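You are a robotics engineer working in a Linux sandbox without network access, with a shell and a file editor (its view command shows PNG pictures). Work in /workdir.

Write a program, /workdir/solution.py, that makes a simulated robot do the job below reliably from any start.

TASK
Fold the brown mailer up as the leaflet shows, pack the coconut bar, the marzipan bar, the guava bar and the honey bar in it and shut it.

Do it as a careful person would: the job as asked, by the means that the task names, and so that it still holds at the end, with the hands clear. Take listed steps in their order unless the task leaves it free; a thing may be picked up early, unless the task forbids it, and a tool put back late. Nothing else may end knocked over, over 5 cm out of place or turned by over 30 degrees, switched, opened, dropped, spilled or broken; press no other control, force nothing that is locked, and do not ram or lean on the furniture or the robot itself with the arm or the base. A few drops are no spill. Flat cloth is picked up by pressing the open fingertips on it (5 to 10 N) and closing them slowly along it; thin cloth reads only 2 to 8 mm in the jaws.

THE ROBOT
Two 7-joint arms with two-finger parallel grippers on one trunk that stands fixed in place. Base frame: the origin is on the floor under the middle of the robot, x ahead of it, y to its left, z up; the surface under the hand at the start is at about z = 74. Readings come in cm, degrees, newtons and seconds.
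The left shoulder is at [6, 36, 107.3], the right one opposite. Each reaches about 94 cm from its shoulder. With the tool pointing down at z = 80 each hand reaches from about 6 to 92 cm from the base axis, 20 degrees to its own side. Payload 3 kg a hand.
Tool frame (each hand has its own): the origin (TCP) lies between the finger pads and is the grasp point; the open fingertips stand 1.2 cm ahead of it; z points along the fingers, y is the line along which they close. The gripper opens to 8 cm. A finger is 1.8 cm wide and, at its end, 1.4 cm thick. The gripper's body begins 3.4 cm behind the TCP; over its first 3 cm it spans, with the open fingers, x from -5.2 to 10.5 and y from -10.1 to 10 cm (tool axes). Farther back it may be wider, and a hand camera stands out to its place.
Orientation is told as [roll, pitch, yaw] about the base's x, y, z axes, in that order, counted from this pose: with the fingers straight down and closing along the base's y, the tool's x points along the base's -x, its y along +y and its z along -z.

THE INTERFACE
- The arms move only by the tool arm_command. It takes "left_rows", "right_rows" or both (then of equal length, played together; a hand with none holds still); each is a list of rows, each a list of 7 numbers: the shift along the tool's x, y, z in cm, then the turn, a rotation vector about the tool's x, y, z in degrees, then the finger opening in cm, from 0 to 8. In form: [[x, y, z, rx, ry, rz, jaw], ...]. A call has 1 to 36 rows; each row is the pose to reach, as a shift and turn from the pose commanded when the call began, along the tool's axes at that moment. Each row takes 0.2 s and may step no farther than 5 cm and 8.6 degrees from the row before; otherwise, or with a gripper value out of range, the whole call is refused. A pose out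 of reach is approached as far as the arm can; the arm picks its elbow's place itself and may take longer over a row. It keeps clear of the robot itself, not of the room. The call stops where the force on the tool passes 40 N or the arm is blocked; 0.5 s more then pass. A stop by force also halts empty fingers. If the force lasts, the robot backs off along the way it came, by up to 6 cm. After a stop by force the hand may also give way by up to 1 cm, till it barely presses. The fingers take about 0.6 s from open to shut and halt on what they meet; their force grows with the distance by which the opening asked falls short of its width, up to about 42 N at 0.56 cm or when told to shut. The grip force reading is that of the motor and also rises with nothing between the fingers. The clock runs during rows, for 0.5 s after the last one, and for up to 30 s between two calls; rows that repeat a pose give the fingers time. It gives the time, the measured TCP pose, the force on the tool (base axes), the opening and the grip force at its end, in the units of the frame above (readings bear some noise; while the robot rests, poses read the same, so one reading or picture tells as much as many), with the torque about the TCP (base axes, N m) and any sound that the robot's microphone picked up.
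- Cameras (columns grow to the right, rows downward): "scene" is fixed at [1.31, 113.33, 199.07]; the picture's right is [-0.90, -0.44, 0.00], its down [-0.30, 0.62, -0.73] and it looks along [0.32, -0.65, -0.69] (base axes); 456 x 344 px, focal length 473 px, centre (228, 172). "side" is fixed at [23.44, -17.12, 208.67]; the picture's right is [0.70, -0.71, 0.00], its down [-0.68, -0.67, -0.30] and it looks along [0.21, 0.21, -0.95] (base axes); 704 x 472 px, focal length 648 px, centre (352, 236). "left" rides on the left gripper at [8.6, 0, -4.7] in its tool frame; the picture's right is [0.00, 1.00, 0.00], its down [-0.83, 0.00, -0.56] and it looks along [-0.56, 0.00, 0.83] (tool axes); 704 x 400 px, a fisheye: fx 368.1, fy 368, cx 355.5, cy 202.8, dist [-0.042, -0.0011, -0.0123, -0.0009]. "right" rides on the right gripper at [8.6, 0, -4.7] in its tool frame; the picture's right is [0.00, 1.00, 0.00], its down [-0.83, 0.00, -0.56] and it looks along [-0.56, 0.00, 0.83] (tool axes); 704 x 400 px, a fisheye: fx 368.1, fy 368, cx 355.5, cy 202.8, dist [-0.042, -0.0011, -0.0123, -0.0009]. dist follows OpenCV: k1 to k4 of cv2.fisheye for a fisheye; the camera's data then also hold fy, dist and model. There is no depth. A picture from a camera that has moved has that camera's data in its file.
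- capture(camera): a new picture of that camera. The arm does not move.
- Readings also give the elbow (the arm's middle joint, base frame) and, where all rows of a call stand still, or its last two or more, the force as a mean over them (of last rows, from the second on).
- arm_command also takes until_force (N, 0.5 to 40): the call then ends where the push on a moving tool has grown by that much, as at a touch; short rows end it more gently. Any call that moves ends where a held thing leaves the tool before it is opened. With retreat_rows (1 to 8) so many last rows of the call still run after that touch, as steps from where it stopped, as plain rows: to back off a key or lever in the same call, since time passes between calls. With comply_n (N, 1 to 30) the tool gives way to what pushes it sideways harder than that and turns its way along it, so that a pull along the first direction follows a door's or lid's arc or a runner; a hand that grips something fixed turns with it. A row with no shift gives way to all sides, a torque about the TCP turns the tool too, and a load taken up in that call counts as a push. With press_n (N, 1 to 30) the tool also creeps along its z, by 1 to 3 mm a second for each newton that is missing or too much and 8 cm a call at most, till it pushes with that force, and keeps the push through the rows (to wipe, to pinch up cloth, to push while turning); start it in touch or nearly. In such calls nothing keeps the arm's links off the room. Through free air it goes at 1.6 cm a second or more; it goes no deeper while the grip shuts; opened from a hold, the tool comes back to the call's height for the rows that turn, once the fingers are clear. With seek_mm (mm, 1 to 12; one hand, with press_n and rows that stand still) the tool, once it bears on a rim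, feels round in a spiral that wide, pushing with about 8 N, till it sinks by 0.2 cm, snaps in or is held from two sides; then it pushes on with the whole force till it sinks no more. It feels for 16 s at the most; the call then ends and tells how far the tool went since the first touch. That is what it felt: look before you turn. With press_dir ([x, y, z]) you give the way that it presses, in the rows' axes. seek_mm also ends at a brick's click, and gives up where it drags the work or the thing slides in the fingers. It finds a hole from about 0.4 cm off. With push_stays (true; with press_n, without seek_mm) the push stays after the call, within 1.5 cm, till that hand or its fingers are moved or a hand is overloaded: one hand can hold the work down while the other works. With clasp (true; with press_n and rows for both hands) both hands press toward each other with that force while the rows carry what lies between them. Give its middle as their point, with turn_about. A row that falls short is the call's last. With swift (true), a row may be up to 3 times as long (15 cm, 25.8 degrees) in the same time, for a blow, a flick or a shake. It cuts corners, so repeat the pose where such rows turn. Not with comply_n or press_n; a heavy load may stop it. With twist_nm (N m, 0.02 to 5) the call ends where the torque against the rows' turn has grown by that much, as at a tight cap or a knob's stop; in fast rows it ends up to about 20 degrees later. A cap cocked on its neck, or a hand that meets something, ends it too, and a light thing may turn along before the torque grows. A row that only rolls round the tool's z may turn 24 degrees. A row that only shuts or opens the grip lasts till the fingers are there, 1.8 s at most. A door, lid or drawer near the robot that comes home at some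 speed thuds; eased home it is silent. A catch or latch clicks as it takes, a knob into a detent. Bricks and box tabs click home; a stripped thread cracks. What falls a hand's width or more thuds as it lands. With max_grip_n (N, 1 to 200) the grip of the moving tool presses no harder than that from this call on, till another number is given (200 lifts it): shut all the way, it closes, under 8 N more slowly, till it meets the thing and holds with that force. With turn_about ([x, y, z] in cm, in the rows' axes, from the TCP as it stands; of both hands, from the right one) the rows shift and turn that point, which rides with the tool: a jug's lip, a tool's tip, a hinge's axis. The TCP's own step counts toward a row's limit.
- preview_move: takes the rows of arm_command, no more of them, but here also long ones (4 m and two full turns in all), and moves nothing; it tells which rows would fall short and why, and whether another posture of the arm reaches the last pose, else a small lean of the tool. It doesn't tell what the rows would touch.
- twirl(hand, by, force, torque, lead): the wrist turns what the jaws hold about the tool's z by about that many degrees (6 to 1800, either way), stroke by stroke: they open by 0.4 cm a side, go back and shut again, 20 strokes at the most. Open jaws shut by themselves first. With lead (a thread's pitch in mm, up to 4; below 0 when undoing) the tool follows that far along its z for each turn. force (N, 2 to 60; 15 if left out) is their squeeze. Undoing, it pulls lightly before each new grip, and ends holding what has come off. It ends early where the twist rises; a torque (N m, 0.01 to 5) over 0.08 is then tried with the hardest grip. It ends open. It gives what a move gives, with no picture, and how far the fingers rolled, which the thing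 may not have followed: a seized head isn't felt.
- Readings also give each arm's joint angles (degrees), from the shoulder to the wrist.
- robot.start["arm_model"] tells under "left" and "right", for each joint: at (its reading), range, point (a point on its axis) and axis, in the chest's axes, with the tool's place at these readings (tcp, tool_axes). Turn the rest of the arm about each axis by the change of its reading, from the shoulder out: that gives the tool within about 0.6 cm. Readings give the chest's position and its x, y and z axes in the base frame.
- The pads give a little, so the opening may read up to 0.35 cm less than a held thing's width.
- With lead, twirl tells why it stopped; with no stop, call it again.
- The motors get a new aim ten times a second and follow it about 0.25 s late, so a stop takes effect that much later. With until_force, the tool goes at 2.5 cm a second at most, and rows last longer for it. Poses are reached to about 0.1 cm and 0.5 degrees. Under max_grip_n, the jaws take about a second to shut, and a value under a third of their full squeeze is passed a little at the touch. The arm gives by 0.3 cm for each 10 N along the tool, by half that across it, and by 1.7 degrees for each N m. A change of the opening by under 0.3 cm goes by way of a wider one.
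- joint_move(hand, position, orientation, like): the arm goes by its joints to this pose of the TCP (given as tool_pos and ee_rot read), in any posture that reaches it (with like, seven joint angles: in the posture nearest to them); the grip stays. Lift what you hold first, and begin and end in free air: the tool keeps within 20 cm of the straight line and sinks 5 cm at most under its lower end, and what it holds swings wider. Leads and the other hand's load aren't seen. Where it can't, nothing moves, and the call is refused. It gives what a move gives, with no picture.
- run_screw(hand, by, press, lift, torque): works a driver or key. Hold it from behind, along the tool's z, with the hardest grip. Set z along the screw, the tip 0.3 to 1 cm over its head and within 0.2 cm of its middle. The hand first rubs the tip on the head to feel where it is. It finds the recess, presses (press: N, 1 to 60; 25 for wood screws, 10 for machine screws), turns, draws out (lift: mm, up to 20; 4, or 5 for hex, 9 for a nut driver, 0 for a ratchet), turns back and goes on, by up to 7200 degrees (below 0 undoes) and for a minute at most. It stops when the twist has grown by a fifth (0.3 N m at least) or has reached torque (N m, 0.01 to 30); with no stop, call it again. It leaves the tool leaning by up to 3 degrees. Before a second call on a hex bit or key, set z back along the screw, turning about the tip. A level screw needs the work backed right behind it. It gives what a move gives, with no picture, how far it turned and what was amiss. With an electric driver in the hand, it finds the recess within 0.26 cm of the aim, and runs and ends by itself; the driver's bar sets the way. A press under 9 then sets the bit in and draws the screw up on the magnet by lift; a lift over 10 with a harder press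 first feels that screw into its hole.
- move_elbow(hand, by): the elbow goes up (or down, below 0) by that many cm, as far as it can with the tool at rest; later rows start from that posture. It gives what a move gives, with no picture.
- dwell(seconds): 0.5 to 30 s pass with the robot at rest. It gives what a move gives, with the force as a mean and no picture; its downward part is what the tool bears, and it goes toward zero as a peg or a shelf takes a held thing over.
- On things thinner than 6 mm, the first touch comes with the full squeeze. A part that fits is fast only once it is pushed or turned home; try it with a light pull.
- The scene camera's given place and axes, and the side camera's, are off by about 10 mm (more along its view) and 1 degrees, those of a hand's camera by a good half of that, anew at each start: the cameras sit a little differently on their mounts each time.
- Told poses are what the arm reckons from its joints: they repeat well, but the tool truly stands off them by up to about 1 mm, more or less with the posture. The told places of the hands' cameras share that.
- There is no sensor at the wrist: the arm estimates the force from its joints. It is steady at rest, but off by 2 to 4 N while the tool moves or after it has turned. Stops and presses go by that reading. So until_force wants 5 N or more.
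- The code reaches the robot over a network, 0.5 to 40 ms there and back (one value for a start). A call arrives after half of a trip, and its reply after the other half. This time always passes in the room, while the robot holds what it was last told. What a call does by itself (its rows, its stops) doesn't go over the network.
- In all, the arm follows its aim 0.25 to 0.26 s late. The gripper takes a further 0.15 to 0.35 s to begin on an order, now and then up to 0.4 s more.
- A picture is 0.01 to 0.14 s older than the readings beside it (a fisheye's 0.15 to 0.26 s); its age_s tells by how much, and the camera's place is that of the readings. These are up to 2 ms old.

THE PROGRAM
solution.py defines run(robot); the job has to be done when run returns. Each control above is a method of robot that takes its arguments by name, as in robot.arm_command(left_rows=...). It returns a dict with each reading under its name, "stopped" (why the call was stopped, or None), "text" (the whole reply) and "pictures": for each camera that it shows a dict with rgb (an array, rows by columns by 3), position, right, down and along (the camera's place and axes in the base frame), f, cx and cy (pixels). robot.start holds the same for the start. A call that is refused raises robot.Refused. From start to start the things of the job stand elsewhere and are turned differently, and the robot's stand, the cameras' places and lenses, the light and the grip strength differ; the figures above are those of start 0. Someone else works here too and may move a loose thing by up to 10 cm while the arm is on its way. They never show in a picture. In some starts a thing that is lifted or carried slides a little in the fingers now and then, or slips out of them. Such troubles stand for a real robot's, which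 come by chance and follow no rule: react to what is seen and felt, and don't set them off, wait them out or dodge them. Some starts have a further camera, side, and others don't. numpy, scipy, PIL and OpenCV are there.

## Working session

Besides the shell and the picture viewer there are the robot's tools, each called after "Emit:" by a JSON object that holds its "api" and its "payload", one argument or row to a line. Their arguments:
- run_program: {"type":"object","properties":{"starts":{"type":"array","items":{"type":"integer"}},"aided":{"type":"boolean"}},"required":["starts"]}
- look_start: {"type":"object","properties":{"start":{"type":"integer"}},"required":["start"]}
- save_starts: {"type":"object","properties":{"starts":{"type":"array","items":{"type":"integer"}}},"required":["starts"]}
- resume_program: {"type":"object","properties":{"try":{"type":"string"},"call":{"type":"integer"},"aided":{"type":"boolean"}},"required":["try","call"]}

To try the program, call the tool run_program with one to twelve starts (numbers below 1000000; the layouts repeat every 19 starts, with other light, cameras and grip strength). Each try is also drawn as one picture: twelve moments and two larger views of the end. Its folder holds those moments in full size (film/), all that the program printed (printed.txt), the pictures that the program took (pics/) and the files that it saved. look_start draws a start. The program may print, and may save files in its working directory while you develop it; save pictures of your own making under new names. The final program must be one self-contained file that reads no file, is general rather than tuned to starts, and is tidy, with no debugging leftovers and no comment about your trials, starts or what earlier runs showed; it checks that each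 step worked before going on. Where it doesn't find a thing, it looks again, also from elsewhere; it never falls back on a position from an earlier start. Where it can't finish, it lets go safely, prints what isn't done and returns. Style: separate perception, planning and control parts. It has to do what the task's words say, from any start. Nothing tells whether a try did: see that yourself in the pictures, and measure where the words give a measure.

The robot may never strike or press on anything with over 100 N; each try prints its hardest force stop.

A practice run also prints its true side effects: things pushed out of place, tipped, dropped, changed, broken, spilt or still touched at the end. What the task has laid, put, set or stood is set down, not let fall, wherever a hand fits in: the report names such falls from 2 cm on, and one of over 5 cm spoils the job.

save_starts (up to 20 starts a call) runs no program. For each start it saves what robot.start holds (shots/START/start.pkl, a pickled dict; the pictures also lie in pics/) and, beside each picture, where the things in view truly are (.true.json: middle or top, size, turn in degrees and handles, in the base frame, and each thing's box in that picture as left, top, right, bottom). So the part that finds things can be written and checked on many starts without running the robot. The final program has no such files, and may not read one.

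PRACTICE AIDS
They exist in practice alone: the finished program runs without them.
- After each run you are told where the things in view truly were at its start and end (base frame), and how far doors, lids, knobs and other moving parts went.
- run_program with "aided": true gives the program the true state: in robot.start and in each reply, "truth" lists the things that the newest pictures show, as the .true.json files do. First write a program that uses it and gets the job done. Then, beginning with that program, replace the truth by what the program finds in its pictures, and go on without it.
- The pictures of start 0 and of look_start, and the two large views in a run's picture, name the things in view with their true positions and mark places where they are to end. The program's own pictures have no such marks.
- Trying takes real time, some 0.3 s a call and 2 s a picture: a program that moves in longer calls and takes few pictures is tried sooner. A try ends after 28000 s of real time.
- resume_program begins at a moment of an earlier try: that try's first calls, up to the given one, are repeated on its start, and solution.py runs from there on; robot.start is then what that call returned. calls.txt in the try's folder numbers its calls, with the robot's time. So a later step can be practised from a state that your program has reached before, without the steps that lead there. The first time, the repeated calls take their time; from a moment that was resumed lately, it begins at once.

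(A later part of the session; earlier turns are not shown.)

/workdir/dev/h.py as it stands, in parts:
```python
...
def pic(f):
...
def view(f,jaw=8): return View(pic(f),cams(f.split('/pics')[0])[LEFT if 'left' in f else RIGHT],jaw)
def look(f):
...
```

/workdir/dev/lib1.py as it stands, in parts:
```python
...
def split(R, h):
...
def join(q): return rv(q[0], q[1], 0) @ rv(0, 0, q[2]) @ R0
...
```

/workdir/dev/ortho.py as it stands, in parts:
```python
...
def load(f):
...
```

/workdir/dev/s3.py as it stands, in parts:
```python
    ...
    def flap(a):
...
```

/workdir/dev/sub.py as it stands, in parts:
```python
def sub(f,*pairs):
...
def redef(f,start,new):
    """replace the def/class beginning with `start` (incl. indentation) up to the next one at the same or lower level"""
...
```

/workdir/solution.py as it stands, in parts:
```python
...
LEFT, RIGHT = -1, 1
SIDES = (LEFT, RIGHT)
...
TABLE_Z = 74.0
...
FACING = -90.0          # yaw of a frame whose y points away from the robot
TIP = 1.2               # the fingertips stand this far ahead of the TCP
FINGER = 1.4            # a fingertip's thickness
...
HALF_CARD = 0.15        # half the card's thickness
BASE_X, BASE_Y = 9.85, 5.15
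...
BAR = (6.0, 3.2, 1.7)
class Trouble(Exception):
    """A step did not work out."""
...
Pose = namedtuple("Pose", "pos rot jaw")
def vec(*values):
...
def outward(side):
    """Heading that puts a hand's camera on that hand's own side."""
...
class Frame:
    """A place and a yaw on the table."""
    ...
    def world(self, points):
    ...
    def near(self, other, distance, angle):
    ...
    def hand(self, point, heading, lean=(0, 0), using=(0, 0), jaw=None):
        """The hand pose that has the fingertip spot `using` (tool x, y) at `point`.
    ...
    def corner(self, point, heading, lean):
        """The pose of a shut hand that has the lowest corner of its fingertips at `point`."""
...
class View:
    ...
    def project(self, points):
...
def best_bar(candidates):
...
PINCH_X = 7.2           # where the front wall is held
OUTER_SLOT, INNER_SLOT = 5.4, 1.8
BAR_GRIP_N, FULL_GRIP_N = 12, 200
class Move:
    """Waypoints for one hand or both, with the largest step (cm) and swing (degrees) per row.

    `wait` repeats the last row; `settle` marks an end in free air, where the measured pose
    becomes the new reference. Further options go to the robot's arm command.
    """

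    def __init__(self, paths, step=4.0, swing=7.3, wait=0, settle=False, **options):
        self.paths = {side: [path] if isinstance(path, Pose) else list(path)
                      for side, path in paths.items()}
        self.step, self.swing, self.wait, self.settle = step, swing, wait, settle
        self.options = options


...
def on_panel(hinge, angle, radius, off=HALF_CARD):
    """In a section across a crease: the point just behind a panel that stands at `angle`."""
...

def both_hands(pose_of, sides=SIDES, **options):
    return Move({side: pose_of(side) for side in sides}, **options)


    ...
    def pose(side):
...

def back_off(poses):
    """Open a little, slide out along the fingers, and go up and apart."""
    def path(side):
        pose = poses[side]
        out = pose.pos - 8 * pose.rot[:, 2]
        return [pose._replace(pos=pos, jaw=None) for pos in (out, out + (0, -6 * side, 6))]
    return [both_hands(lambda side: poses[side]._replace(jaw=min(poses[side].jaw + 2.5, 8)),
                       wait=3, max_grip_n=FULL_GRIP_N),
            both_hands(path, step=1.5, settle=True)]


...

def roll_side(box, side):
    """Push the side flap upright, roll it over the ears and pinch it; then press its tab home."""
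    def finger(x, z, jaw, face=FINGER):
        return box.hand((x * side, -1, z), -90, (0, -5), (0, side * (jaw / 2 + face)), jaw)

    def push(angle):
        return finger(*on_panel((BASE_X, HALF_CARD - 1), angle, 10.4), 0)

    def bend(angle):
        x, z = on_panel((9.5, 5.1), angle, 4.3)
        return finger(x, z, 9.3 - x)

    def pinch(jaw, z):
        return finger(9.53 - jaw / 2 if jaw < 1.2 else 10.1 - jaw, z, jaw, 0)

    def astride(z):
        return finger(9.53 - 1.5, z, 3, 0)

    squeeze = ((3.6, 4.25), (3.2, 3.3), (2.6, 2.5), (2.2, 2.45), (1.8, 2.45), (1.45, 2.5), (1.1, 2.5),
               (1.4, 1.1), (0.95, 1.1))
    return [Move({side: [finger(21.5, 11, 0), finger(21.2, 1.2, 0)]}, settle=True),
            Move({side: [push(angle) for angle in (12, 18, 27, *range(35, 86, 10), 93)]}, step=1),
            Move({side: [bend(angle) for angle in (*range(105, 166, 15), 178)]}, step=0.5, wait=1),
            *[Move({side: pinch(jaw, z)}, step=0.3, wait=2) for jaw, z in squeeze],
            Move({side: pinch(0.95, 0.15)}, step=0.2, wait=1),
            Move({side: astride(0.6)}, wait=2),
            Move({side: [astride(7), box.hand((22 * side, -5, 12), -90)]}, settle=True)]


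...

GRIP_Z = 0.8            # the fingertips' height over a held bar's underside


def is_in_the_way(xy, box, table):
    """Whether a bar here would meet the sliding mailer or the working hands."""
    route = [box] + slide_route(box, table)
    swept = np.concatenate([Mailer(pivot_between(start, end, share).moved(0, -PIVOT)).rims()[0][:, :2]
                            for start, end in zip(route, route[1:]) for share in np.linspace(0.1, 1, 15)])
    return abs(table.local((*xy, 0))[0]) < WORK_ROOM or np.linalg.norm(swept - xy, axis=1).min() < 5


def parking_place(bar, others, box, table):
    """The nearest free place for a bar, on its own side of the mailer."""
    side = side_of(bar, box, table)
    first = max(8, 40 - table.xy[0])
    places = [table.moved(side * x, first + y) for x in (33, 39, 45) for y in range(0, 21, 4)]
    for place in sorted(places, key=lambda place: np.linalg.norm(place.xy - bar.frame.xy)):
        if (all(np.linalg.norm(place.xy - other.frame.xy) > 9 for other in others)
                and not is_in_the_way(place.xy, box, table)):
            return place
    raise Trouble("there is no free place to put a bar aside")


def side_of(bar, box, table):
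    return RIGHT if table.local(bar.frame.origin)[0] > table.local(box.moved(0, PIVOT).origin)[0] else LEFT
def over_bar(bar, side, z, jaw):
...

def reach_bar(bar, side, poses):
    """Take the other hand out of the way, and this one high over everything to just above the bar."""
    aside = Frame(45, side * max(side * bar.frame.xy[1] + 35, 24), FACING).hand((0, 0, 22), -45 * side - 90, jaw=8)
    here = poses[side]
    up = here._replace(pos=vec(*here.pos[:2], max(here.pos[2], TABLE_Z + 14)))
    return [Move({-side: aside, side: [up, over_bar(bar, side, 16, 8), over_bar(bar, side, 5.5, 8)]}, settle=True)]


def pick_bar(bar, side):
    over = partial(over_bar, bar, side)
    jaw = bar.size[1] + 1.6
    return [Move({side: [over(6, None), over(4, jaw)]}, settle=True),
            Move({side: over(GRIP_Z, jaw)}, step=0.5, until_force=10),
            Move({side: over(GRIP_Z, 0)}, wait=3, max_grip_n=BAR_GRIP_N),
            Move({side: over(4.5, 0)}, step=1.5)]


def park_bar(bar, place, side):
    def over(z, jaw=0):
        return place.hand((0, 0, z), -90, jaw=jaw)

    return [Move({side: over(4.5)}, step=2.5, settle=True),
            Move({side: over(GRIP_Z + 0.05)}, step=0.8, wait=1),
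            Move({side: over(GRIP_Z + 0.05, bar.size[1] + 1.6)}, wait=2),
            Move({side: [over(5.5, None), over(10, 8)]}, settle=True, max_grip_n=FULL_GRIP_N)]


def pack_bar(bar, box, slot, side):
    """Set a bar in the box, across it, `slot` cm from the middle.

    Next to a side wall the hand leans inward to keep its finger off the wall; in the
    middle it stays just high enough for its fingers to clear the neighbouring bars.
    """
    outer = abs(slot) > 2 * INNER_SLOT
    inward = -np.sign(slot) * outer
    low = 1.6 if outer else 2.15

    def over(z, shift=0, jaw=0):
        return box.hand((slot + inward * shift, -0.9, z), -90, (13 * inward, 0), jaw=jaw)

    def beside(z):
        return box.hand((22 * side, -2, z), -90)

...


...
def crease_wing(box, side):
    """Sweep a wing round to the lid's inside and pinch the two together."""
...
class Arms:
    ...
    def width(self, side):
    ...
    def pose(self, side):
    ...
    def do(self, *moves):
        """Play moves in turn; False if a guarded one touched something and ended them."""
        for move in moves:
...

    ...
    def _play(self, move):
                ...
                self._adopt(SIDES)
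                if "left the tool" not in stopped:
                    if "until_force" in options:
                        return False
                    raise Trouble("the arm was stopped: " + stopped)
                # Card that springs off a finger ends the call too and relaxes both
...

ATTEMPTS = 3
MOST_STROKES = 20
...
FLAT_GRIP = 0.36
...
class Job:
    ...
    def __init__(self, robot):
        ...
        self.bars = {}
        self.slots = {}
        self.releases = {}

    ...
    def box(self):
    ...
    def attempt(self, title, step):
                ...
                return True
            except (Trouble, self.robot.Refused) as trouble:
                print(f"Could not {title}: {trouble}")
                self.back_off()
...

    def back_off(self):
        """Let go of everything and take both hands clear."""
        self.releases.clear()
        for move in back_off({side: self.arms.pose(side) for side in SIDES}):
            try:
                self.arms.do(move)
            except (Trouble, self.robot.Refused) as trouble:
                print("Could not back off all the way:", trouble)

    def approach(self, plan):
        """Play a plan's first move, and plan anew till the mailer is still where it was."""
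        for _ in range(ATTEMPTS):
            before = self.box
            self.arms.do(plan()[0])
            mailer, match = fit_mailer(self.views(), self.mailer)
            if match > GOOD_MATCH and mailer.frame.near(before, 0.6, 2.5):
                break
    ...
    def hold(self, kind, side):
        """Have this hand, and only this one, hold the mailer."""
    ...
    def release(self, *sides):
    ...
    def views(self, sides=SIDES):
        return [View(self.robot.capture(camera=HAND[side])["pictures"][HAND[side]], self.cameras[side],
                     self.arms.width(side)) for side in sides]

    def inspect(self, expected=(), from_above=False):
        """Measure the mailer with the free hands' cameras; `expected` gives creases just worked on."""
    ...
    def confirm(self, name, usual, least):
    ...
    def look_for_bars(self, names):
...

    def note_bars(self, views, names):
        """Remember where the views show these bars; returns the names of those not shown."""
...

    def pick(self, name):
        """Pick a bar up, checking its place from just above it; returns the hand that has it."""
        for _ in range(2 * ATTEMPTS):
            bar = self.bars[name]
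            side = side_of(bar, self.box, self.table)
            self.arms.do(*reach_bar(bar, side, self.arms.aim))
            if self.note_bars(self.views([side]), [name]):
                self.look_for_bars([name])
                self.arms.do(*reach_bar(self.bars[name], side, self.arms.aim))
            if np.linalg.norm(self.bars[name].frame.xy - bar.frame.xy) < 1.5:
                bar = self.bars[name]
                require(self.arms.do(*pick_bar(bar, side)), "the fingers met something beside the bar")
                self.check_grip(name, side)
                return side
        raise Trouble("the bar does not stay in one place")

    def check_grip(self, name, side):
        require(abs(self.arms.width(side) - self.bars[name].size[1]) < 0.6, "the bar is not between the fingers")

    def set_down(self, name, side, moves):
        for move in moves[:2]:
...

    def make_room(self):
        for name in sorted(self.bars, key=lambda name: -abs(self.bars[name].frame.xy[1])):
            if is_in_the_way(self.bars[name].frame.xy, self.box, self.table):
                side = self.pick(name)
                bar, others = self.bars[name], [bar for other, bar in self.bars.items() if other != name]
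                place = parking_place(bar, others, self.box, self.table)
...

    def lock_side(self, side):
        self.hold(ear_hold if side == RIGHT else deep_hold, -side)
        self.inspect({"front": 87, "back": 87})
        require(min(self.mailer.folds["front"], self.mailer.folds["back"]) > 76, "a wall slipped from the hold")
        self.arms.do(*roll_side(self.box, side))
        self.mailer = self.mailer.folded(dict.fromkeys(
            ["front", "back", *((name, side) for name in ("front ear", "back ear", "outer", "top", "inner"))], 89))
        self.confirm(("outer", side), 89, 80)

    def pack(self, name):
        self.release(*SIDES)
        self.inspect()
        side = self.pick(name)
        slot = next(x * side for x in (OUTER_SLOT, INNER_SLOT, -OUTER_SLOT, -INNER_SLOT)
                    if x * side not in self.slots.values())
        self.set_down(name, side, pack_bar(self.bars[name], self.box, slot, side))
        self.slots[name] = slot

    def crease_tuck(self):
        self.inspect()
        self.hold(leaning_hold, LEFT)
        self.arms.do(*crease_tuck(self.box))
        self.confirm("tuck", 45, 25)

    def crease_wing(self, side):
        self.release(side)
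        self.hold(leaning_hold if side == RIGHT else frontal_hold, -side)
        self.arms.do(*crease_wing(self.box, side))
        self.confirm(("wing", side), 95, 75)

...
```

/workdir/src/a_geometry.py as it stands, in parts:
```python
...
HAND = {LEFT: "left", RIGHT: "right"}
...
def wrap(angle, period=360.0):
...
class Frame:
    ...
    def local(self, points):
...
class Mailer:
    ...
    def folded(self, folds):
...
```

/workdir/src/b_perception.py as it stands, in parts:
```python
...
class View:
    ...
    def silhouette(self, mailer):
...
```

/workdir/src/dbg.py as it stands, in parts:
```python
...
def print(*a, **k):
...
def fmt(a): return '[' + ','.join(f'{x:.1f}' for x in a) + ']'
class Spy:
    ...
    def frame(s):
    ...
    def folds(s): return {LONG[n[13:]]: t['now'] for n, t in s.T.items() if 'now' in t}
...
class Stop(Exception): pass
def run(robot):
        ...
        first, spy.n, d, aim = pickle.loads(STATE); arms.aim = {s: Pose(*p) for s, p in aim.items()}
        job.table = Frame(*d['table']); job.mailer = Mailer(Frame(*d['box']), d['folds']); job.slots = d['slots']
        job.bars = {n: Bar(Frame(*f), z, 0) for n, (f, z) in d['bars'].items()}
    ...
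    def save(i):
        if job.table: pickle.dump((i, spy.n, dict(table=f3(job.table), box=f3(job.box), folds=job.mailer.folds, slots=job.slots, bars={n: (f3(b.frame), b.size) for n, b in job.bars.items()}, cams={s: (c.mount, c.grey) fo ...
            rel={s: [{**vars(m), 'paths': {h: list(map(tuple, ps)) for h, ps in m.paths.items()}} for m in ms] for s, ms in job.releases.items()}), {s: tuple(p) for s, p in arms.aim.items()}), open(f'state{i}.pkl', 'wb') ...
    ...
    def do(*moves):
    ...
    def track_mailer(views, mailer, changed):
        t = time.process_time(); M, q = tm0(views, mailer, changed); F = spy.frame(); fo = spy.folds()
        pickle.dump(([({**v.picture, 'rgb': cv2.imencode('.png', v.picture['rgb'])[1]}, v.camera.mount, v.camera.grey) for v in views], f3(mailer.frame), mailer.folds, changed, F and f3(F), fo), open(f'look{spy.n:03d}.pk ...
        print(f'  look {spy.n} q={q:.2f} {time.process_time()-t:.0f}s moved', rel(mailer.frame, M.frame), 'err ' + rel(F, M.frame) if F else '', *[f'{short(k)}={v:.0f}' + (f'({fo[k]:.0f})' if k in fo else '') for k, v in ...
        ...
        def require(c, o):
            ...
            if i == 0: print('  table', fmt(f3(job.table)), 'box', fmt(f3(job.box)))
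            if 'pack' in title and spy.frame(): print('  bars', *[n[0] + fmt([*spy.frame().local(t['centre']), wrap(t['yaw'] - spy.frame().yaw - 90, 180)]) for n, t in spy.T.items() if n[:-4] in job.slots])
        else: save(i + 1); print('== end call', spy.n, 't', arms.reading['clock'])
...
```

```bash
cd /workdir && cat src/b_perception.py; cat dev/lk.py; python3 dev/lk.py fit runs/063_start0/look338.pkl runs/063_start0/look313.pkl runs/062_start0/look210.pkl
```

```text
# ----------------------------------------------------------------------------
# Perception
# ----------------------------------------------------------------------------

# Tints are (log red/green, log green/blue), counted from the grey of the table.
CARD_TINT = vec(0.22, 0.32)
BAR_TINTS = {"coconut": vec(0.55, -0.18), "marzipan": vec(-0.3, 0.45),
             "guava": vec(0.9, 0.25), "honey": vec(0.24, 1.0)}
MOUNT_SPREAD = vec(0.5, 0.5, 1.0, 0.6, 0.6, 0.6)


def grid(xs, ys, z=TABLE_Z):
    return np.stack(np.meshgrid(xs, ys, [z], indexing="ij"), axis=-1)[:, :, 0]


class Camera:
    """What is learnt about a hand camera: its mounting error and how it sees the table."""

    def __init__(self):
        self.mount = np.zeros(6)
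        self.grey = None


class View:
    """One picture from a hand camera, sorted by colour; `jaw` tells where the fingers are in it."""

    def __init__(self, picture, camera, jaw=8):
        self.picture, self.camera = picture, camera
        level = np.log(cv2.GaussianBlur(np.asarray(picture["rgb"], np.float32), (0, 0), 0.8) + 2)
        self.light = level[..., 1]
        height, width = self.light.shape
        row, column = np.mgrid[:height, :width]
        off = np.abs(column - picture["cx"])
        fingers = (row > 0.78 * height) & (off > 0.025 * (jaw - 2) * width)
        self.usable = ~fingers & (np.hypot(off, row - picture["cy"]) < 0.5 * width)
        chroma = level[..., :2] - level[..., 1:]
        if camera.grey is None:
            camera.grey = self._table_chroma(chroma)
        self.tint = chroma - camera.grey
        self.brown = np.clip(self.tint.sum(axis=2) / CARD_TINT.sum(), -0.1, 1.1)
        self.smooth = cv2.GaussianBlur(self.tint, (0, 0), 1.2)
        self.card = np.linalg.norm(self.smooth - CARD_TINT, axis=2) < 0.13
        self.grey = np.linalg.norm(self.smooth, axis=2) < 0.1

    def _table_chroma(self, chroma):
        """The table is the least warm of the large things in front of the robot."""
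        pixels = self.project(grid(np.arange(45, 63), np.arange(-45, 46)).reshape(-1, 3))
        seen = np.column_stack([self.sample(chroma[..., i], pixels) for i in range(2)])
        seen = seen[np.isfinite(seen[:, 0])]
        warmth = seen.sum(axis=1)
        return np.median(seen[warmth < np.percentile(warmth, 10) + 0.2], axis=0)

    def place(self):
        axes = np.column_stack([self.picture[key] for key in ("right", "down", "along")])
        mount = self.camera.mount
        return vec(*self.picture["position"]) + axes @ mount[:3], axes @ turn(*mount[3:])

    def _bend(self, angle):
        return angle * np.polyval([*self.picture["dist"][::-1], 1], angle ** 2)

    def project(self, points):
        origin, axes = self.place()
        x, y, z = np.moveaxis((points - origin) @ axes, -1, 0)
        radius = np.hypot(x, y) + 1e-9
        angle = np.minimum(np.arctan2(radius, z), 1.3)
        scale = self._bend(angle) / radius
        return np.stack([self.picture["cx"] + self.picture["f"] * x * scale,
                         self.picture["cy"] + self.picture["fy"] * y * scale], axis=-1)

    def cast(self, pixels, z):
        """Where the pixels' rays meet the level `z`."""
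        origin, axes = self.place()
        flat = (pixels - vec(self.picture["cx"], self.picture["cy"])) / (self.picture["f"], self.picture["fy"])
        radius = np.linalg.norm(flat, axis=1, keepdims=True) + 1e-9
        angles = np.linspace(0, 1.3, 200)
        angle = np.interp(radius, self._bend(angles), angles)
        rays = np.hstack([flat / radius * np.sin(angle), np.cos(angle)]) @ axes.T
        return origin[:2] + rays[:, :2] * (z - origin[2]) / np.minimum(rays[:, 2:], -0.05)

    def wrapper(self, name):
        """The pixels of this bar's colour, with adjoining ones of its hue that a sheen has paled."""
        tints = vec(BAR_TINTS[name], *BAR_TINTS.values(), 1.1 * CARD_TINT)
        squares = (tints ** 2).sum(axis=1)
        nearness = self.tint @ tints.T - squares / 2
        full = (nearness[..., 0] >= nearness.max(axis=2)) & (nearness[..., 0] > 0)
        depth = self.smooth @ tints.T / np.sqrt(squares)
        pale = ndimage.binary_opening((depth[..., 0] >= depth.max(axis=2)) & (depth[..., 0] > 0.13), iterations=3)
        return ndimage.binary_propagation(full, mask=full | pale)

    def sample(self, image, pixels, unseen=np.nan, order=1):
        where = [pixels[..., 1], pixels[..., 0]]
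        values = ndimage.map_coordinates(image.astype(np.float32), where, order=order)
        return np.where(ndimage.map_coordinates(self.usable, where, order=0), values, unseen)

    def silhouette(self, mailer):
        mask = np.zeros(self.light.shape, np.uint8)
        for outline in np.split(self.project(mailer.rims()[0]), RIM_ENDS):
            cv2.fillPoly(mask, [outline.round().astype(np.int32)], 1)
        return mask


def search_mailer(views, mailer, reach, swing):
    """The rough pose, within `reach` and `swing` of the given one, that lies best on card."""
    points = mailer.frame.local(mailer.rims()[0][::8])
    shifts = grid(*[np.arange(-r, r + 1, 2.0) for r in reach], 0).reshape(-1, 3)
    nearness = [np.exp(-ndimage.distance_transform_edt(~ndimage.binary_opening(view.card, iterations=3)) / 8)
                for view in views]
    best = (-1, None)
    for yaw in mailer.frame.yaw + np.arange(-swing, swing + 1, 7.5):
        world = Frame(*mailer.frame.xy, yaw).world(points) + shifts[:, None]
        scores = sum(view.sample(near, view.project(world), 0.5, 0).mean(axis=1)
                     for view, near in zip(views, nearness))
        if scores.max() > best[0]:
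            best = scores.max(), Frame(*mailer.frame.xy + shifts[scores.argmax(), :2], yaw)
    return mailer.placed(best[1])


Edges = namedtuple("Edges", "index face normal pixel expected")


def find_edges(view, mailer, reach):
    """For rim points on the mailer's silhouette, where the card ends in the picture."""
    points, directions, faces = mailer.rims()
    pixels = view.project(points)
    along = view.project(points + 0.1 * directions) - pixels
    normal = along[:, ::-1] * (1, -1) / (np.linalg.norm(along, axis=1, keepdims=True) + 1e-9)
    beyond = view.project(points + 0.1 * np.cross(directions, faces)) - pixels
    normal *= np.sign((beyond * normal).sum(axis=1, keepdims=True))
    across = view.project(points + HALF_CARD * faces) - pixels
    face = np.sign((across * normal).sum(axis=1, keepdims=True))
    pixels = pixels + face * across

    def profile(image, offsets, starts=0):
        return view.sample(image, pixels[:, None] + (starts + offsets)[..., None] * normal[:, None])

    cover = profile(view.silhouette(mailer), vec(-8, -5, 2, 5, 8))
    on_outline = (np.abs(cover - (1, 1, 0, 0, 0)) < 0.5).all(axis=1)
    offsets = np.arange(-reach, reach + 1.0)
    inside = sum(profile(view.brown, offsets - gap) for gap in (2, 4, 6)) / 3
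    outside = sum(profile(view.brown, offsets + gap) for gap in (2, 4, 6)) / 3
    drop = np.where((inside > 0.7) & (inside - outside > 0.4), inside - outside, 0)
    rough = offsets[(drop * (1 - 0.2 * np.abs(offsets) / reach)).argmax(axis=1)][:, None]
    close = profile(view.brown, np.arange(-5.5, 6), rough)
    high, low = close[:, :2].mean(axis=1), close[:, -2:].mean(axis=1)
    exact = rough[:, 0] - 4 + (close[:, 2:-2].sum(axis=1) - 8 * low) / np.maximum(high - low, 0.1)
    index = np.flatnonzero(on_outline & (drop.max(axis=1) > 0) & (high - low > 0.4) & np.isfinite(exact))
    found = pixels + exact[:, None] * normal
    return Edges(index, face[index], normal[index], found[index], on_outline.sum())


def fit_mailer(views, guess, loose=(), calibrate=False):
    """Fit the mailer's outline to the views; returns it and the share of outline matched.

    `loose` gives the creases to fit too, each with how uncertain it is. With `calibrate`
    the cameras' mounting errors are fitted as well, and kept.
    """
    loose = dict(loose)
    cameras = list(dict.fromkeys(view.camera for view in views)) if calibrate else []
    spread = np.concatenate([[5, 5, 20], list(loose.values()), *[MOUNT_SPREAD] * len(cameras)])

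    def build(values):
        for camera, mount in zip(cameras, values[3 + len(loose):].reshape(-1, 6)):
            camera.mount = mount
        folds = {name: guess.folds[name] + change for name, change in zip(loose, values[3:])}
        return guess.folded(folds).placed(guess.frame.moved(*values[:3]))

    def misses(values):
        points, _, faces = build(values).rims()
        return np.concatenate([
            ((view.project(points[e.index] + HALF_CARD * e.face * faces[e.index]) - e.pixel)
             * e.normal).sum(axis=1) for view, e in zip(views, edges)])

    def residuals(values):
        miss = misses(values) / tolerance
        return np.r_[tolerance * np.sign(miss) * np.sqrt(np.log1p(miss ** 2)), 2 * values / spread]

    values = np.zeros(len(spread))
    for reach, tolerance in ((24, 6.0), (14, 3.0), (8, 1.5), (5, 1.0)):
        edges = [find_edges(view, build(values), reach) for view in views]
        values = least_squares(residuals, values, x_scale=spread, max_nfev=8).x
    matched = (np.abs(misses(values)) < 3).sum()
    return build(values), matched / max(sum(e.expected for e in edges), 40)


def search_fold(views, mailer, name):
    """The mailer with this crease at the angle whose silhouette covers card rather than table."""
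    def score(angle):
        trial = mailer.folded({name: angle})
        masks = [(view.silhouette(trial) > 0) & view.usable for view in views]
        cover = sum(int(view.card[mask].sum()) - int(view.grey[mask].sum()) for view, mask in zip(views, masks))
        return cover - 3 * abs(angle - mailer.folds[name])
    return mailer.folded({name: max(range(0, 111, 5), key=score)})


def track_mailer(views, mailer, changed):
    """Fit the mailer near where it was, or else further off; the `changed` creases are sought first."""
    best = (mailer, 0)
    for lost in (False, True):
        guess = search_mailer(views, mailer, (12, 12), 60) if lost else mailer
        for name in changed:
            guess = search_fold(views, guess, name)
        loose = {name: 6 if name in changed else 2.5 for name in guess.folds}
        best = max(best, fit_mailer(views, guess, loose), key=lambda fit: fit[1])
        if best[1] > 0.7:
            break
    return best


def find_table(views):
    """The frame on the table's front edge, straight ahead of the robot."""
    xs, ys = np.arange(17, 60, 0.25), np.arange(-40, 41, 1.0)
    best = (-1, None)
    for angle in np.arange(-8, 8.1, 0.5):
        points = Frame(0, 0, angle).world(grid(xs, ys, 0))
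        step = 0
        for view in views:
            grey = np.cumsum(view.sample(view.grey - 0.5, view.project(points), 0), axis=0)
            step += np.maximum(grey[18:] - grey[6:-12] - 2 * (grey[6:-12] - grey[:-18]) - 6, 0).sum(axis=1)
        if step.max() > best[0]:
            best = step.max(), Frame(0, 0, angle).moved(xs[6 + step.argmax()], 0, FACING)
    return best[1] if best[0] > 100 else None


Bar = namedtuple("Bar", "frame size misfit")
BEARINGS = unit(np.arange(0, 360, 10))


def fit_block(outline, eye):
    """The bar whose silhouette, cast from `eye` on the level of a bar's top, is `outline`."""
    def misses(values, size):
        corners = Frame(*values[:3]).world(size * list(itertools.product((-0.5, 0.5), (-0.5, 0.5), (0, 1))))
        cast = eye[:2] + (corners - eye)[:, :2] * (TABLE_Z + BAR[2] - eye[2]) / (corners - eye)[:, 2:]
        return np.r_[(cast @ BEARINGS).max(axis=0) + values[3] - (outline @ BEARINGS).max(axis=0), 3 * values[3]]

    found = []
    for size, doubt in ((vec(*BAR), 1), (vec(BAR[0], BAR[2], BAR[1]), 1.5)):
        for yaw in (0, 60, 120):
            fit = least_squares(misses, [*outline.mean(axis=0), yaw, 0], args=(size,),
                                x_scale=[1, 1, 20, 1], max_nfev=12)
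            found.append(Bar(Frame(*fit.x[:3]), size, doubt * np.sqrt(np.mean(fit.fun ** 2))))
    return min(found, key=lambda bar: bar.misfit)


def find_bar(view, name):
    """The named bar, if the view shows all of it lying on the table."""
    labels, _ = ndimage.label(view.wrapper(name))
    cut_off = np.unique(labels[ndimage.binary_dilation(~view.usable, iterations=4, border_value=1)])
    areas = np.bincount(labels.ravel())
    blobs = [(view.cast(np.argwhere(labels == label)[:, ::-1], TABLE_Z + BAR[2]), label in cut_off)
             for label in np.argsort(-areas[1:])[:8] + 1 if areas[label] > 40]
    found = []
    for seed, _ in blobs[:4]:
        parts = [blob for blob in blobs if np.linalg.norm(blob[0].mean(axis=0) - seed.mean(axis=0)) < 4]
        if not any(cut for _, cut in parts):
            outline = cv2.convexHull(np.concatenate([part for part, _ in parts]).astype(np.float32))
            found.append(fit_block(outline[:, 0].astype(float), view.place()[0]))
    return best_bar(found)


def best_bar(candidates):
    return min((bar for bar in candidates if bar and bar.misfit < 0.25), key=lambda bar: bar.misfit, default=None)
# lk.py look.pkl... : raw views
exec(open('/workdir/dev/h.py').read())
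ims=[]
for f in sys.argv[1:]:
    if f=='fit': continue
    V,M,ch,T=look(f); R=[track_mailer(V,M,ch)[0]] if 'fit' in sys.argv else []
    ims+=[draw(v,*R) for v in V]
if len(ims)%2 and len(ims)>1: ims.append(0*ims[0])
cv2.imwrite('/workdir/v/o.png',np.vstack([np.hstack(ims[i:i+2]) for i in range(0,len(ims),2)]))
```

View /workdir/v/o.png

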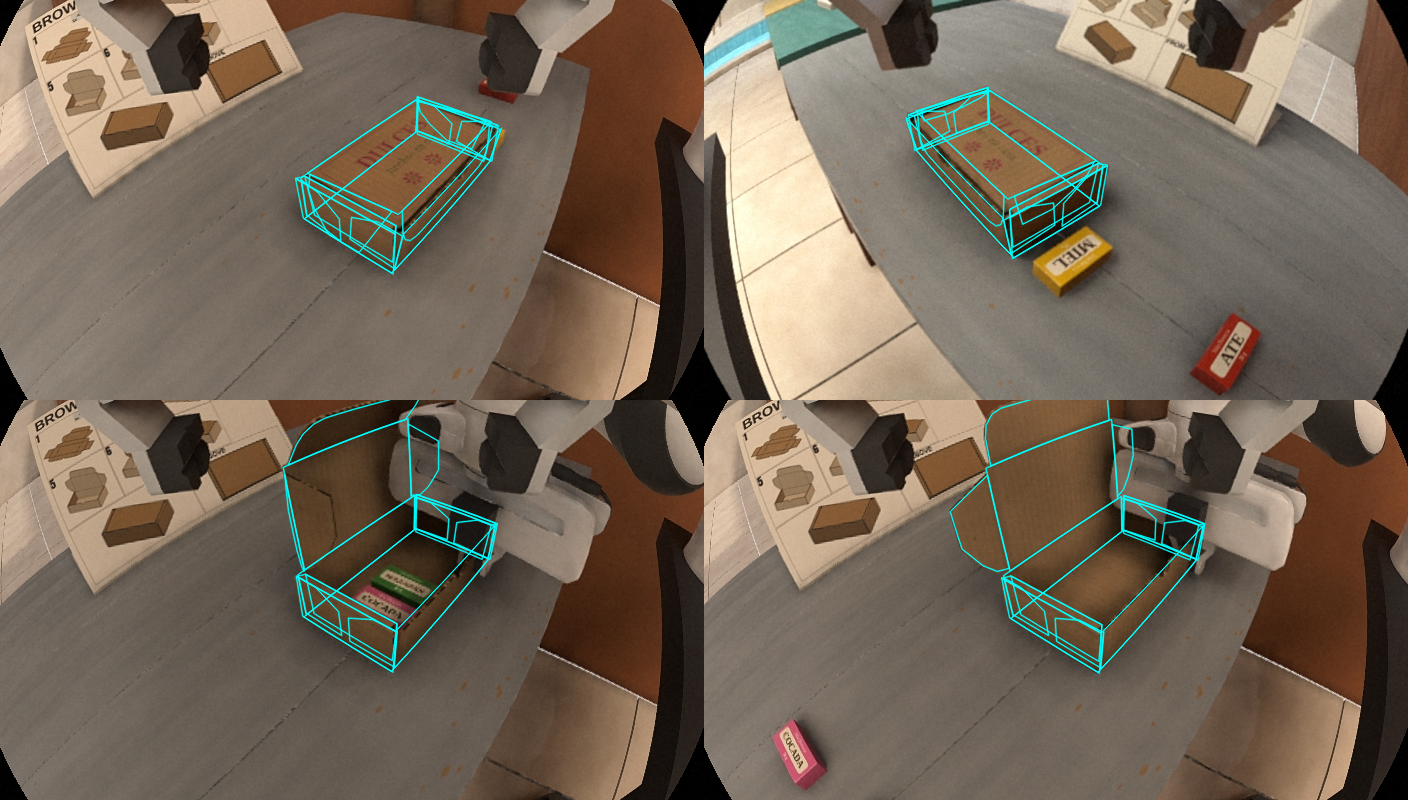

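```bash
cd /workdir
cat dev/h.py; cat > /tmp/e.py <<'EOF'
exec(open('dev/sub.py').read())
redef(B,'def search_fold','''
def search_fold(views, mailer, name):
    """The mailer with this crease at the angle whose silhouette covers card rather than table."""
    def cover(view, trial):
        mask = view.silhouette(trial)
        wide, narrow = (change(mask, np.ones((9, 9))) > 0 for change in (cv2.dilate, cv2.erode))
        return int(view.card[wide & view.usable].sum()) - int(view.grey[narrow & view.usable].sum())

    def score(angle):
        return sum(cover(view, mailer.folded({name: angle})) for view in views) - 5 * abs(angle - mailer.folds[name])

    return mailer.folded({name: max([mailer.folds[name], *range(0, 111, 5)], key=score)})
''')
sub(B,'''        values = least_squares(residuals, values, x_scale=spread, max_nfev=8).x
''','''        values = least_squares(residuals, values, x_scale=spread, max_nfev=8).x
''')
EOF
python3 /tmp/e.py; cat > dev/alllooks.py <<'EOF'
exec(open('/workdir/dev/h.py').read())
def short(n): return n[0].upper() if isinstance(n, str) else HAND[n[1]][0] + ''.join(w[0] for w in n[0].split())
for f in sys.argv[1:]:
    V,M,ch,T=look(f)
    if M.folds['front']<20: continue
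    R,q=track_mailer(V,M,ch); fo=pickle.load(open(f,'rb'))[5]
    print(f[5:-4].replace('start','').replace('look',''),f'{q:.2f}',np.round([*T.frame.local(R.frame.origin)[:2],wrap(R.frame.yaw-T.frame.yaw)],1),*[f'{short(k)}={R.folds[k]:.0f}({fo.get(k,-1):.0f})' for k in ch])
EOF
python3 dev/alllooks.py runs/059_start0/look*.pkl runs/06[23]_start0/look*.pkl
```

```text
import pickle,time,sys,json,glob,os
for f in 'a_geometry','b_perception','c_planning','d_control': exec(open(f'/workdir/src/{f}.py').read())
np.set_printoptions(precision=2,suppress=True,linewidth=200)
def pic(f):
    d=json.load(open(f[:-4]+'.json')); d={k:np.array(v) if isinstance(v,list) else v for k,v in d.items()}; d['rgb']=cv2.imread(f)[...,::-1]; return d
def cams(run):
    f=sorted(glob.glob(run+'/state*.pkl'))[0]; out={}
    for s,(m,g) in pickle.load(open(f,'rb'))[2]['cams'].items(): c=Camera(); c.mount,c.grey=m,g; out[s]=c
    return out
def view(f,jaw=8): return View(pic(f),cams(f.split('/pics')[0])[LEFT if 'left' in f else RIGHT],jaw)
def look(f):
    vs,fr,folds,changed,F,fo=pickle.load(open(f,'rb')); V=[]
    for p,m,g in vs:
        c=Camera(); c.mount,c.grey=m,g; V.append(View({**p,'rgb':cv2.imdecode(p['rgb'],1)},c))
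    return V,Mailer(Frame(*fr),folds),changed,F and Mailer(Frame(*F),fo)
def draw(v,*Ms):
    im=np.ascontiguousarray(v.picture['rgb'][...,::-1])
    for M,c in zip(Ms,((255,255,0),(0,255,0))):
        for o in np.split(v.project(M.rims()[0]),RIM_ENDS): cv2.polylines(im,[(o*8).round().astype(np.int32)],True,c,1,cv2.LINE_AA,3)
    return im[::-1,::-1]
059_0/075 0.94 [0.  0.1 0.1] F=50(49) F=50(49)
059_0/085 0.79 [ 0.   0.1 -0.2]
059_0/099 0.91 [-0.   0.  -0.1] F=51(49) B=21(23)
059_0/109 0.95 [-0.1  0.1 -0.2] F=49(49) B=66(23)
059_0/126 0.79 [0.1 0.1 0.1] rfe=84(84) rbe=85(156)
059_0/135 0.70 [ 0.1  0.1 -0.1] ro=30(29)
059_0/151 0.71 [ 0.1  0.1 -0.1] lfe=85(84) lbe=85(154)
059_0/160 0.79 [0.  0.1 0.2] lo=29(29)
059_0/184 0.35 [-1.7 -0.9  3.3] ro=88(89)
062_0/168 0.85 [0.1 0.1 0.1] F=87(89) B=86(85)
062_0/186 0.86 [-0.   0.1 -0.2] ro=90(90)
062_0/192 0.65 [ 0.1  0.  -0.2] F=85(89) B=85(85)
062_0/210 0.62 [ 0.   0.1 -0.1] lo=90(89)
062_0/216 0.95 [0.  0.1 0.1] F=87(89)
062_0/231 0.95 [0.1 0.1 0. ] F=87(89)
062_0/250 0.93 [-0.   0.1  0.2] F=87(89)
062_0/265 0.93 [-0.   0.1  0.1] F=87(89)
063_0/280 0.89 [0.  0.1 0.1] F=86(-1)
063_0/291 0.85 [ 0.  -0.  -0.3] T=43(91)
063_0/298 0.84 [ 0.   0.2 -0.6] rw=96(93)
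063_0/313 0.59 [0.1 0.1 0.1] lw=95(101)
063_0/319 0.89 [ 0.   0.1 -0. ] F=83(84)
063_0/332 0.96 [-0.   0.   0.1] F=82(84) L=83(90)
063_0/338 0.97 [-0.   0.1  0. ] F=82(84) L=84(92)
```

```bash
cd /workdir && cat > /tmp/e.py <<'EOF'
exec(open('dev/sub.py').read())
# ---- perception
sub(B,'''MOUNT_SPREAD = vec(0.5, 0.5, 1.0, 0.6, 0.6, 0.6)
''','''MOUNT_SPREAD = vec(0.5, 0.5, 1.0, 0.6, 0.6, 0.6)
# Blocks round a hand's fingers, body, camera and wrist: their spans along the tool's axes.
HAND_BLOCKS = (((-1.2, 1.2), (-2.8, 2.8), (-3.4, TIP)), ((-3, 3), (-10.4, 10.4), (-11, -3.2)),
               ((-5.4, 10.8), (-3, 3), (-11, -3.2)), ((-5.5, 5.5), (-5.5, 5.5), (-28, -10)))
''',
'''    """One picture from a hand camera, sorted by colour; `jaw` tells where the fingers are in it."""

    def __init__(self, picture, camera, jaw=8):
''','''    """One picture from a hand camera, sorted by colour, without its own fingers and the other hand."""

    def __init__(self, picture, camera, jaw, other_hand):
''',
'''        self.usable = ~fingers & (np.hypot(off, row - picture["cy"]) < 0.5 * width)
''','''        self.usable = ~fingers & ~self._covered_by(other_hand) & (np.hypot(off, row - picture["cy"]) < 0.5 * width)
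''',
'''    def _table_chroma(self''','''    def _covered_by(self, hand):
        mask = np.zeros(self.light.shape, np.uint8)
        for spans in HAND_BLOCKS:
            corners = hand.pos + vec(*itertools.product(*spans)) @ hand.rot.T
            cv2.fillConvexPoly(mask, cv2.convexHull(self.project(corners).astype(np.int32)), 1)
        return mask > 0

    def _table_chroma(self''',
'''def find_bar(view, name):
    """The named bar, if the view shows all of it lying on the table."""''','''def find_bars(view, name):
    """Bars fitted to each patch of the named bar's colour that the view shows in full."""''',
'''    return best_bar(found)
''','''    return found
''')
redef(B,'def best_bar','''
def find_bar(views, name, worst_misfit):
    found = [bar for view in views for bar in find_bars(view, name) if bar.misfit < worst_misfit]
    return min(found, key=lambda bar: bar.misfit, default=None)
''')
# ---- planning
sub(C,'''becomes the new reference. Further options go to the robot's arm command.
''','''becomes the new reference; `carry` ends the move if the load slips out. Further options
    go to the robot's arm command.
''','settle=False, **options):','settle=False, carry=False, **options):',
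'self.step, self.swing, self.wait, self.settle = step, swing, wait, settle','self.step, self.swing, self.wait, self.settle, self.carry = step, swing, wait, settle, carry',
'''def both_hands(''','''def at_height(pose, z):
    return pose._replace(pos=vec(*pose.pos[:2], TABLE_Z + TIP + z))


def raised(pose):
    return at_height(pose, max(pose.pos[2] - TABLE_Z - TIP, 13))


def both_hands(''',
'''def back_off(''','''def view_into(box, side, pose):
    """Look straight down over a side wall, so that it hides nothing in the box or beside it."""
    return Move({side: [raised(pose), box.hand((9 * side, 0.5, 15), -90, jaw=8)]}, settle=True, wait=4,
                max_grip_n=FULL_GRIP_N)


def back_off(''',
'''Move({side: over(4.5, 0)}, step=1.5)]''','''Move({side: over(CARRY_Z, 0)}, step=1.5, carry=True)]''',
'''    return [Move({side: over(4.5)}, step=2.5, settle=True),
            Move({side: over(GRIP_Z + 0.05)}, step=0.8, wait=1),''','''    return [Move({side: over(CARRY_Z)}, step=2.5, settle=True, carry=True),
            Move({side: over(GRIP_Z + 0.05)}, step=0.8, wait=1, carry=True),''',
'''over a held bar's underside
''','''over a held bar's underside
CARRY_Z = 3.6


def footprint(bar, box):
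    """A bar's least and greatest x and y in the mailer's frame."""
    corners = box.local(bar.frame.world(bar.size * list(itertools.product((-0.5, 0.5), (-0.5, 0.5), [0]))))
    return corners[:, :2].min(axis=0), corners[:, :2].max(axis=0)


def is_inside(bar, box):
    return (np.abs(box.local(bar.frame.origin)[:2]) < (BASE_X - 0.3, BASE_Y)).all()


def is_stowed(bar, box):
    """Whether a bar in the box leaves room for the wings and the tuck flap."""
    low, high = footprint(bar, box)
    return max(-low[0], high[0]) < 7.7 and low[1] > -4.7


def is_hemmed_in(bar, mailer):
    """Whether a hand that takes this bar would brush the raised mailer."""
    return mailer.folds["back"] > 45 and abs(mailer.frame.local(bar.frame.origin)[0]) < 24
''')
redef(C,'def reach_bar','''
def make_way(bar, side):
    """Where the other hand waits while this one works on the bar."""
    return Frame(45, side * max(side * bar.frame.xy[1] + 35, 24), FACING).hand((0, 0, 22), -45 * side - 90, jaw=8)


def reach_bar(bar, side, pose):
    path = [raised(pose), over_bar(bar, side, 16, 8), over_bar(bar, side, 5.5, 8)]
    return Move({side: path, -side: make_way(bar, side)}, settle=True)


def drag_bar(bar, box, goal, side):
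    """Slide a bar that the fingers cannot get round to `goal`, by pressing on its top."""
    start = box.local(bar.frame.origin)[:2]
    stance = (outward(side), (12 * side, 0)) if abs(start[0]) > 17 else (-90, (0, -8))

    def press(spot, z=4.5):
        return box.hand((*spot, z), *stance, jaw=0)

    return [Move({side: [press(start, 14), press(start)], -side: make_way(bar, side)}, settle=True),
            Move({side: [press(start)] * 12 + [press(goal)]}, step=0.7, settle=True, press_n=6),
            Move({side: press(goal, 13)}, settle=True)]
''')
redef(C,'def pack_bar','''
def lower_bar(pose, side):
    return Move({side: at_height(pose, GRIP_Z)._replace(jaw=None)}, step=0.5, until_force=8)


def free_slot(packed, box, side):
    """Where the next bar goes: the x of a free place on the floor, else on the others, and its height."""
    spans = [[corner[0] for corner in footprint(bar, box)] for bar in packed]
    for x in (side * OUTER_SLOT, side * INNER_SLOT, -side * OUTER_SLOT, -side * INNER_SLOT):
        room = 3.2 if abs(x) == OUTER_SLOT else 1.5
        if all(high < x - room or low > x + room for low, high in spans):
            return x, 0
    middles = np.mean(spans, axis=1)
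    bare = [x for x in middles if (np.abs(middles - x) < 2).sum() == 1] or [-INNER_SLOT * 2 * np.sign(middles[0])]
    return np.clip(min(bare, key=abs), -2 * INNER_SLOT, 2 * INNER_SLOT), BAR[2]


def pack_bar(bar, box, slot, height, side):
    """Set a bar in the box, across it, `slot` cm from the middle and `height` over the floor.

    Next to a side wall the hand leans inward to keep its finger off the wall; in the
    middle it stays just high enough for its fingers to clear the neighbouring bars.
    """
    outer = abs(slot) == OUTER_SLOT
    inward = -np.sign(slot) * outer
    low = max(1.6 if outer else 2.15, height + 1.3)

    def over(z, shift=0, jaw=0):
        return box.hand((slot + inward * shift, SLOT_Y, z), -90, (13 * inward, 0), jaw=jaw)

    def beside(x, z):
        return box.hand((x * side, -1.5, z), -90)

    jaw, clear = bar.size[1] + 0.6, 7.3
    return [Move({side: [beside(23, CARRY_Z), beside(14.5, CARRY_Z), beside(13, clear), over(clear, 1.1)]},
                 step=2.5, settle=True, carry=True),
            Move({side: [over(low + 1.4, 1.1), over(low + 0.7), over(low)]}, step=0.8, wait=1, carry=True),
            Move({side: over(low, jaw=jaw)}, wait=3),
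            Move({side: [over(low + 1.6, 0.5, jaw), over(clear, 1.1, jaw)]}, step=1.2)]
''')
sub(C,'OUTER_SLOT, INNER_SLOT = 5.4, 1.8','OUTER_SLOT, INNER_SLOT, SLOT_Y = 5.4, 1.8, -0.9')
redef(C,'def roll_side','''
def inner_finger(box, side, x, z, jaw, face=FINGER):
    """The hand over a side wall, placed by the inner finger's back, or with `face` 0 by its pad."""
    return box.hand((x * side, -1, z), -90, (0, -5), (0, side * (jaw / 2 + face)), jaw)


def astride(box, side, jaw, z):
    return inner_finger(box, side, 9.53 - jaw / 2, z, jaw, 0)


def roll_side(box, side):
    """Push the side flap upright, roll it over the ears and pinch it."""
    finger = partial(inner_finger, box, side)

    def push(angle):
        return finger(*on_panel((BASE_X, HALF_CARD - 1), angle, 10.4), 0)

    def bend(angle):
        x, z = on_panel((9.5, 5.1), angle, 4.3)
        return finger(x, z, 9.3 - x)

    squeeze = ((3.6, 4.25), (3.2, 3.3), (2.6, 2.5), (2.2, 2.45), (1.8, 2.45), (1.45, 2.5))
    return [Move({side: [finger(21.5, 11, 0), finger(21.2, 1.2, 0)]}, settle=True),
            Move({side: [push(angle) for angle in (12, 18, 27, *range(35, 86, 10), 93)]}, step=1),
            Move({side: [bend(angle) for angle in (*range(105, 166, 15), 178)]}, step=0.5, wait=1),
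            *[Move({side: finger(10.1 - jaw, z, jaw, 0)}, step=0.3, wait=2) for jaw, z in squeeze],
            Move({side: astride(box, side, 1.1, 2.5)}, wait=2)]


def seat_tab(box, side, depth):
    """Pinch the rolled wall's foot over the slot and press the tab home with the palm."""
    return [Move({side: astride(box, side, 1.4, 1.1)}, step=0.3, wait=2),
            Move({side: astride(box, side, 0.95, 1.1)}, wait=4),
            Move({side: astride(box, side, 0.95, 0.15 - depth)}, step=0.2, wait=1)]


def leave_side(box, side):
    return [Move({side: astride(box, side, 3, 0.6)}, wait=2),
            Move({side: [astride(box, side, 3, 7), box.hand((22 * side, -5, 12), -90)]}, settle=True)]
''')
sub(C,"def seat_tab(box, side, depth):","def seat_tab(box, side):","0.15 - depth","0.15")
# ---- control
sub(D,'''                if "left the tool" not in stopped:
                    if "until_force" in options:
                        return False
                    raise''','''                slipped = "left the tool" in stopped
                if move.carry if slipped else "until_force" in options:
                    return False
                if not slipped:
                    raise''','False if a guarded one touched something and ended them.','False if a touch ended a guarded one, or a slip a carrying one.')
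# ---- job
redef(E,'    def back_off','''
    def back_off(self):
        """Set down what is carried, let go of everything and take both hands clear."""
        self.releases.clear()
        for side in SIDES:
            if self.arms.aim[side].jaw == 0 and self.arms.width(side) > BAR[2] - 0.4:
                self.try_moves([lower_bar(self.arms.pose(side), side)])
        self.try_moves(back_off({side: self.arms.pose(side) for side in SIDES}))

    def try_moves(self, moves):
        for move in moves:
            try:
                self.arms.do(move)
            except (Trouble, self.robot.Refused) as trouble:
                print("Could not back off all the way:", trouble)
''')
sub(E,'''                     self.arms.width(side)) for side in sides]''','''                     self.arms.width(side), self.arms.pose(-side)) for side in sides]''',
'''        self.slots = {}
''','''''',
'''            except (Trouble, self.robot.Refused) as trouble:
                print(f"Could not {title}''','''            except (Trouble, ValueError, self.robot.Refused) as trouble:
                print(f"Could not {title}''','ATTEMPTS = 3','ATTEMPTS = 4')
redef(E,'    def note_bars','''
    def note_bars(self, views, names, worst_misfit=0.25):
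        """Remember where the views show these bars; returns the names of those not shown."""
        found = {name: find_bar(views, name, worst_misfit) for name in names}
        self.bars.update({name: bar for name, bar in found.items() if bar})
        return [name for name, bar in found.items() if not bar]

    def look_into_box(self, name, side):
        """Find a bar in the box or next to it, where it may lie aslant or partly hidden."""
        self.arms.do(view_into(self.box, side, self.arms.aim[side]))
        self.look_for_bars(self.note_bars(self.views([side]), [name], worst_misfit=0.6))
''')
redef(E,'    def pick','''
    def pick(self, name):
        """Pick a bar up, checking its place from just above it; returns the hand that has it."""
        for _ in range(2 * ATTEMPTS):
            bar = self.bars[name]
            side = side_of(bar, self.box, self.table)
            if is_hemmed_in(bar, self.mailer):
                self.drag(name, side, (27 * side, self.box.local(bar.frame.origin)[1]))
                continue
            self.arms.do(reach_bar(bar, side, self.arms.aim[side]))
            if self.note_bars(self.views([side]), [name], worst_misfit=0.3):
                self.look_for_bars([name])
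            elif np.linalg.norm(self.bars[name].frame.xy - bar.frame.xy) < 1.5:
                lifted = self.arms.do(*pick_bar(self.bars[name], side))
                require(lifted and abs(self.arms.width(side) - self.bars[name].size[1]) < 0.6,
                        "the bar is not between the fingers")
                return side
        raise Trouble("the bar cannot be made out from close by")
''')
redef(E,'    def check_grip','''
    def drag(self, name, side, goal):
        self.arms.do(*drag_bar(self.bars[name], self.box, goal, side))
        self.look_into_box(name, side)
''')
redef(E,'    def set_down','''
    def put_aside(self, name):
        if not is_in_the_way(self.bars[name].frame.xy, self.box, self.table):
            return
        side = self.pick(name)
        others = [bar for other, bar in self.bars.items() if other != name]
        place = parking_place(self.bars[name], others, self.box, self.table)
        require(self.arms.do(*park_bar(self.bars[name], place, side)), "the bar slipped from the fingers")
        self.look_for_bars(self.note_bars(self.views([side]), [name]))
        require(self.bars[name].frame.near(place, 2, 360), "the bar does not lie where it was put")
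''')
redef(E,'    def make_room','''
    def make_room(self):
        for name in sorted(self.bars, key=lambda name: -abs(self.bars[name].frame.xy[1])):
            require(self.attempt(f"put the {name} bar aside", partial(self.put_aside, name)), "a bar is in the way")
''')
redef(E,'    def lock_side','''
    def lock_side(self, side):
        self.hold(ear_hold if side == RIGHT else deep_hold, -side)
        self.inspect({"front": 87, "back": 87})
        require(min(self.mailer.folds["front"], self.mailer.folds["back"]) > 76, "a wall slipped from the hold")
        clicks = self.arms.clicks
        self.arms.do(*roll_side(self.box, side))
        for _ in range(ATTEMPTS):
            self.arms.do(*seat_tab(self.box, side))
            if self.arms.clicks > clicks:
                break
        self.arms.do(*leave_side(self.box, side))
        require(self.arms.clicks > clicks, "the tab did not click home")
        self.mailer = self.mailer.folded({(name, side): 89 for name in ("front ear", "back ear", "top", "inner")})
        self.confirm(("outer", side), 89, 80)
''')
redef(E,'    def pack','''
    def pack(self, name):
        self.release(*SIDES)
        self.inspect()
        packed = [bar for other, bar in self.bars.items() if other != name and is_inside(bar, self.box)]
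        side = side_of(self.bars[name], self.box, self.table)
        slot, height = free_slot(packed, self.box, side)
        if not is_inside(self.bars[name], self.box):
            side = self.pick(name)
            if not self.arms.do(*pack_bar(self.bars[name], self.box, slot, height, side)):
                print(f"The {name} bar slipped from the fingers.")
        self.look_into_box(name, side)
        require(is_inside(self.bars[name], self.box), "the bar is not in the box")
        astray = abs(self.box.local(self.bars[name].frame.origin)[0] - slot) > 0.6 + height
        if astray or not is_stowed(self.bars[name], self.box):
            self.drag(name, side, (slot, SLOT_Y))
        require(is_stowed(self.bars[name], self.box), "the bar lies in the lid's way")
''')
sub(E,'''        self.arms.do(*crease_wing(self.box, side))
''','''        moves = crease_wing(self.box, side)
        self.arms.do(*moves[:3])
        pinched = FLAT_GRIP < self.arms.width(side) < 1.2
        self.arms.do(*moves[3:])
        require(pinched, "the wing was not pinched to the lid")
''')
sub('dbg',"; job.slots = d['slots']","","slots=job.slots, ","","if n[:-4] in job.slots]","if n[:-4] in job.bars and is_inside(job.bars[n[:-4]], job.box)], 'seen', fmt([*job.box.local(job.bars[title.split()[2]].frame.origin)[:2], 10 * job.bars[title.split()[2]].misfit])",
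"v.camera.mount, v.camera.grey) for v in views]","v.camera.mount, v.camera.grey, np.packbits(v.usable)) for v in views]")
EOF
python3 /tmp/e.py && python3 - <<'EOF'
p='/workdir/dev/h.py'; s=open(p).read()
s=s.replace("RIGHT],jaw)","RIGHT],jaw,FAR)").replace("def pic(f)","FAR=Pose(vec(0,0,5000),np.eye(3),0)\ndef pic(f)").replace("for p,m,g in vs:","for p,m,g,*u in vs:").replace("cv2.imdecode(p['rgb'],1)},c))","cv2.imdecode(p['rgb'],1)},c,8,FAR))\n        if u: V[-1].usable=np.unpackbits(u[0]).reshape(400,704)>0").replace("    for M,c in zip(Ms","    im[~v.usable]=im[~v.usable]//2\n    for M,c in zip(Ms")
open(p,'w').write(s)
EOF
python3 dev/build.py; python3 -m pyflakes solution.py 2>&1 | head; grep -n "z=\|truth" src/dbg.py | head -3
```

```text
python3.13: No module named pyflakes
18:        for t in r.get('truth') or []: s.T[t['name']] = t; s.age[t['name']] = s.n
```

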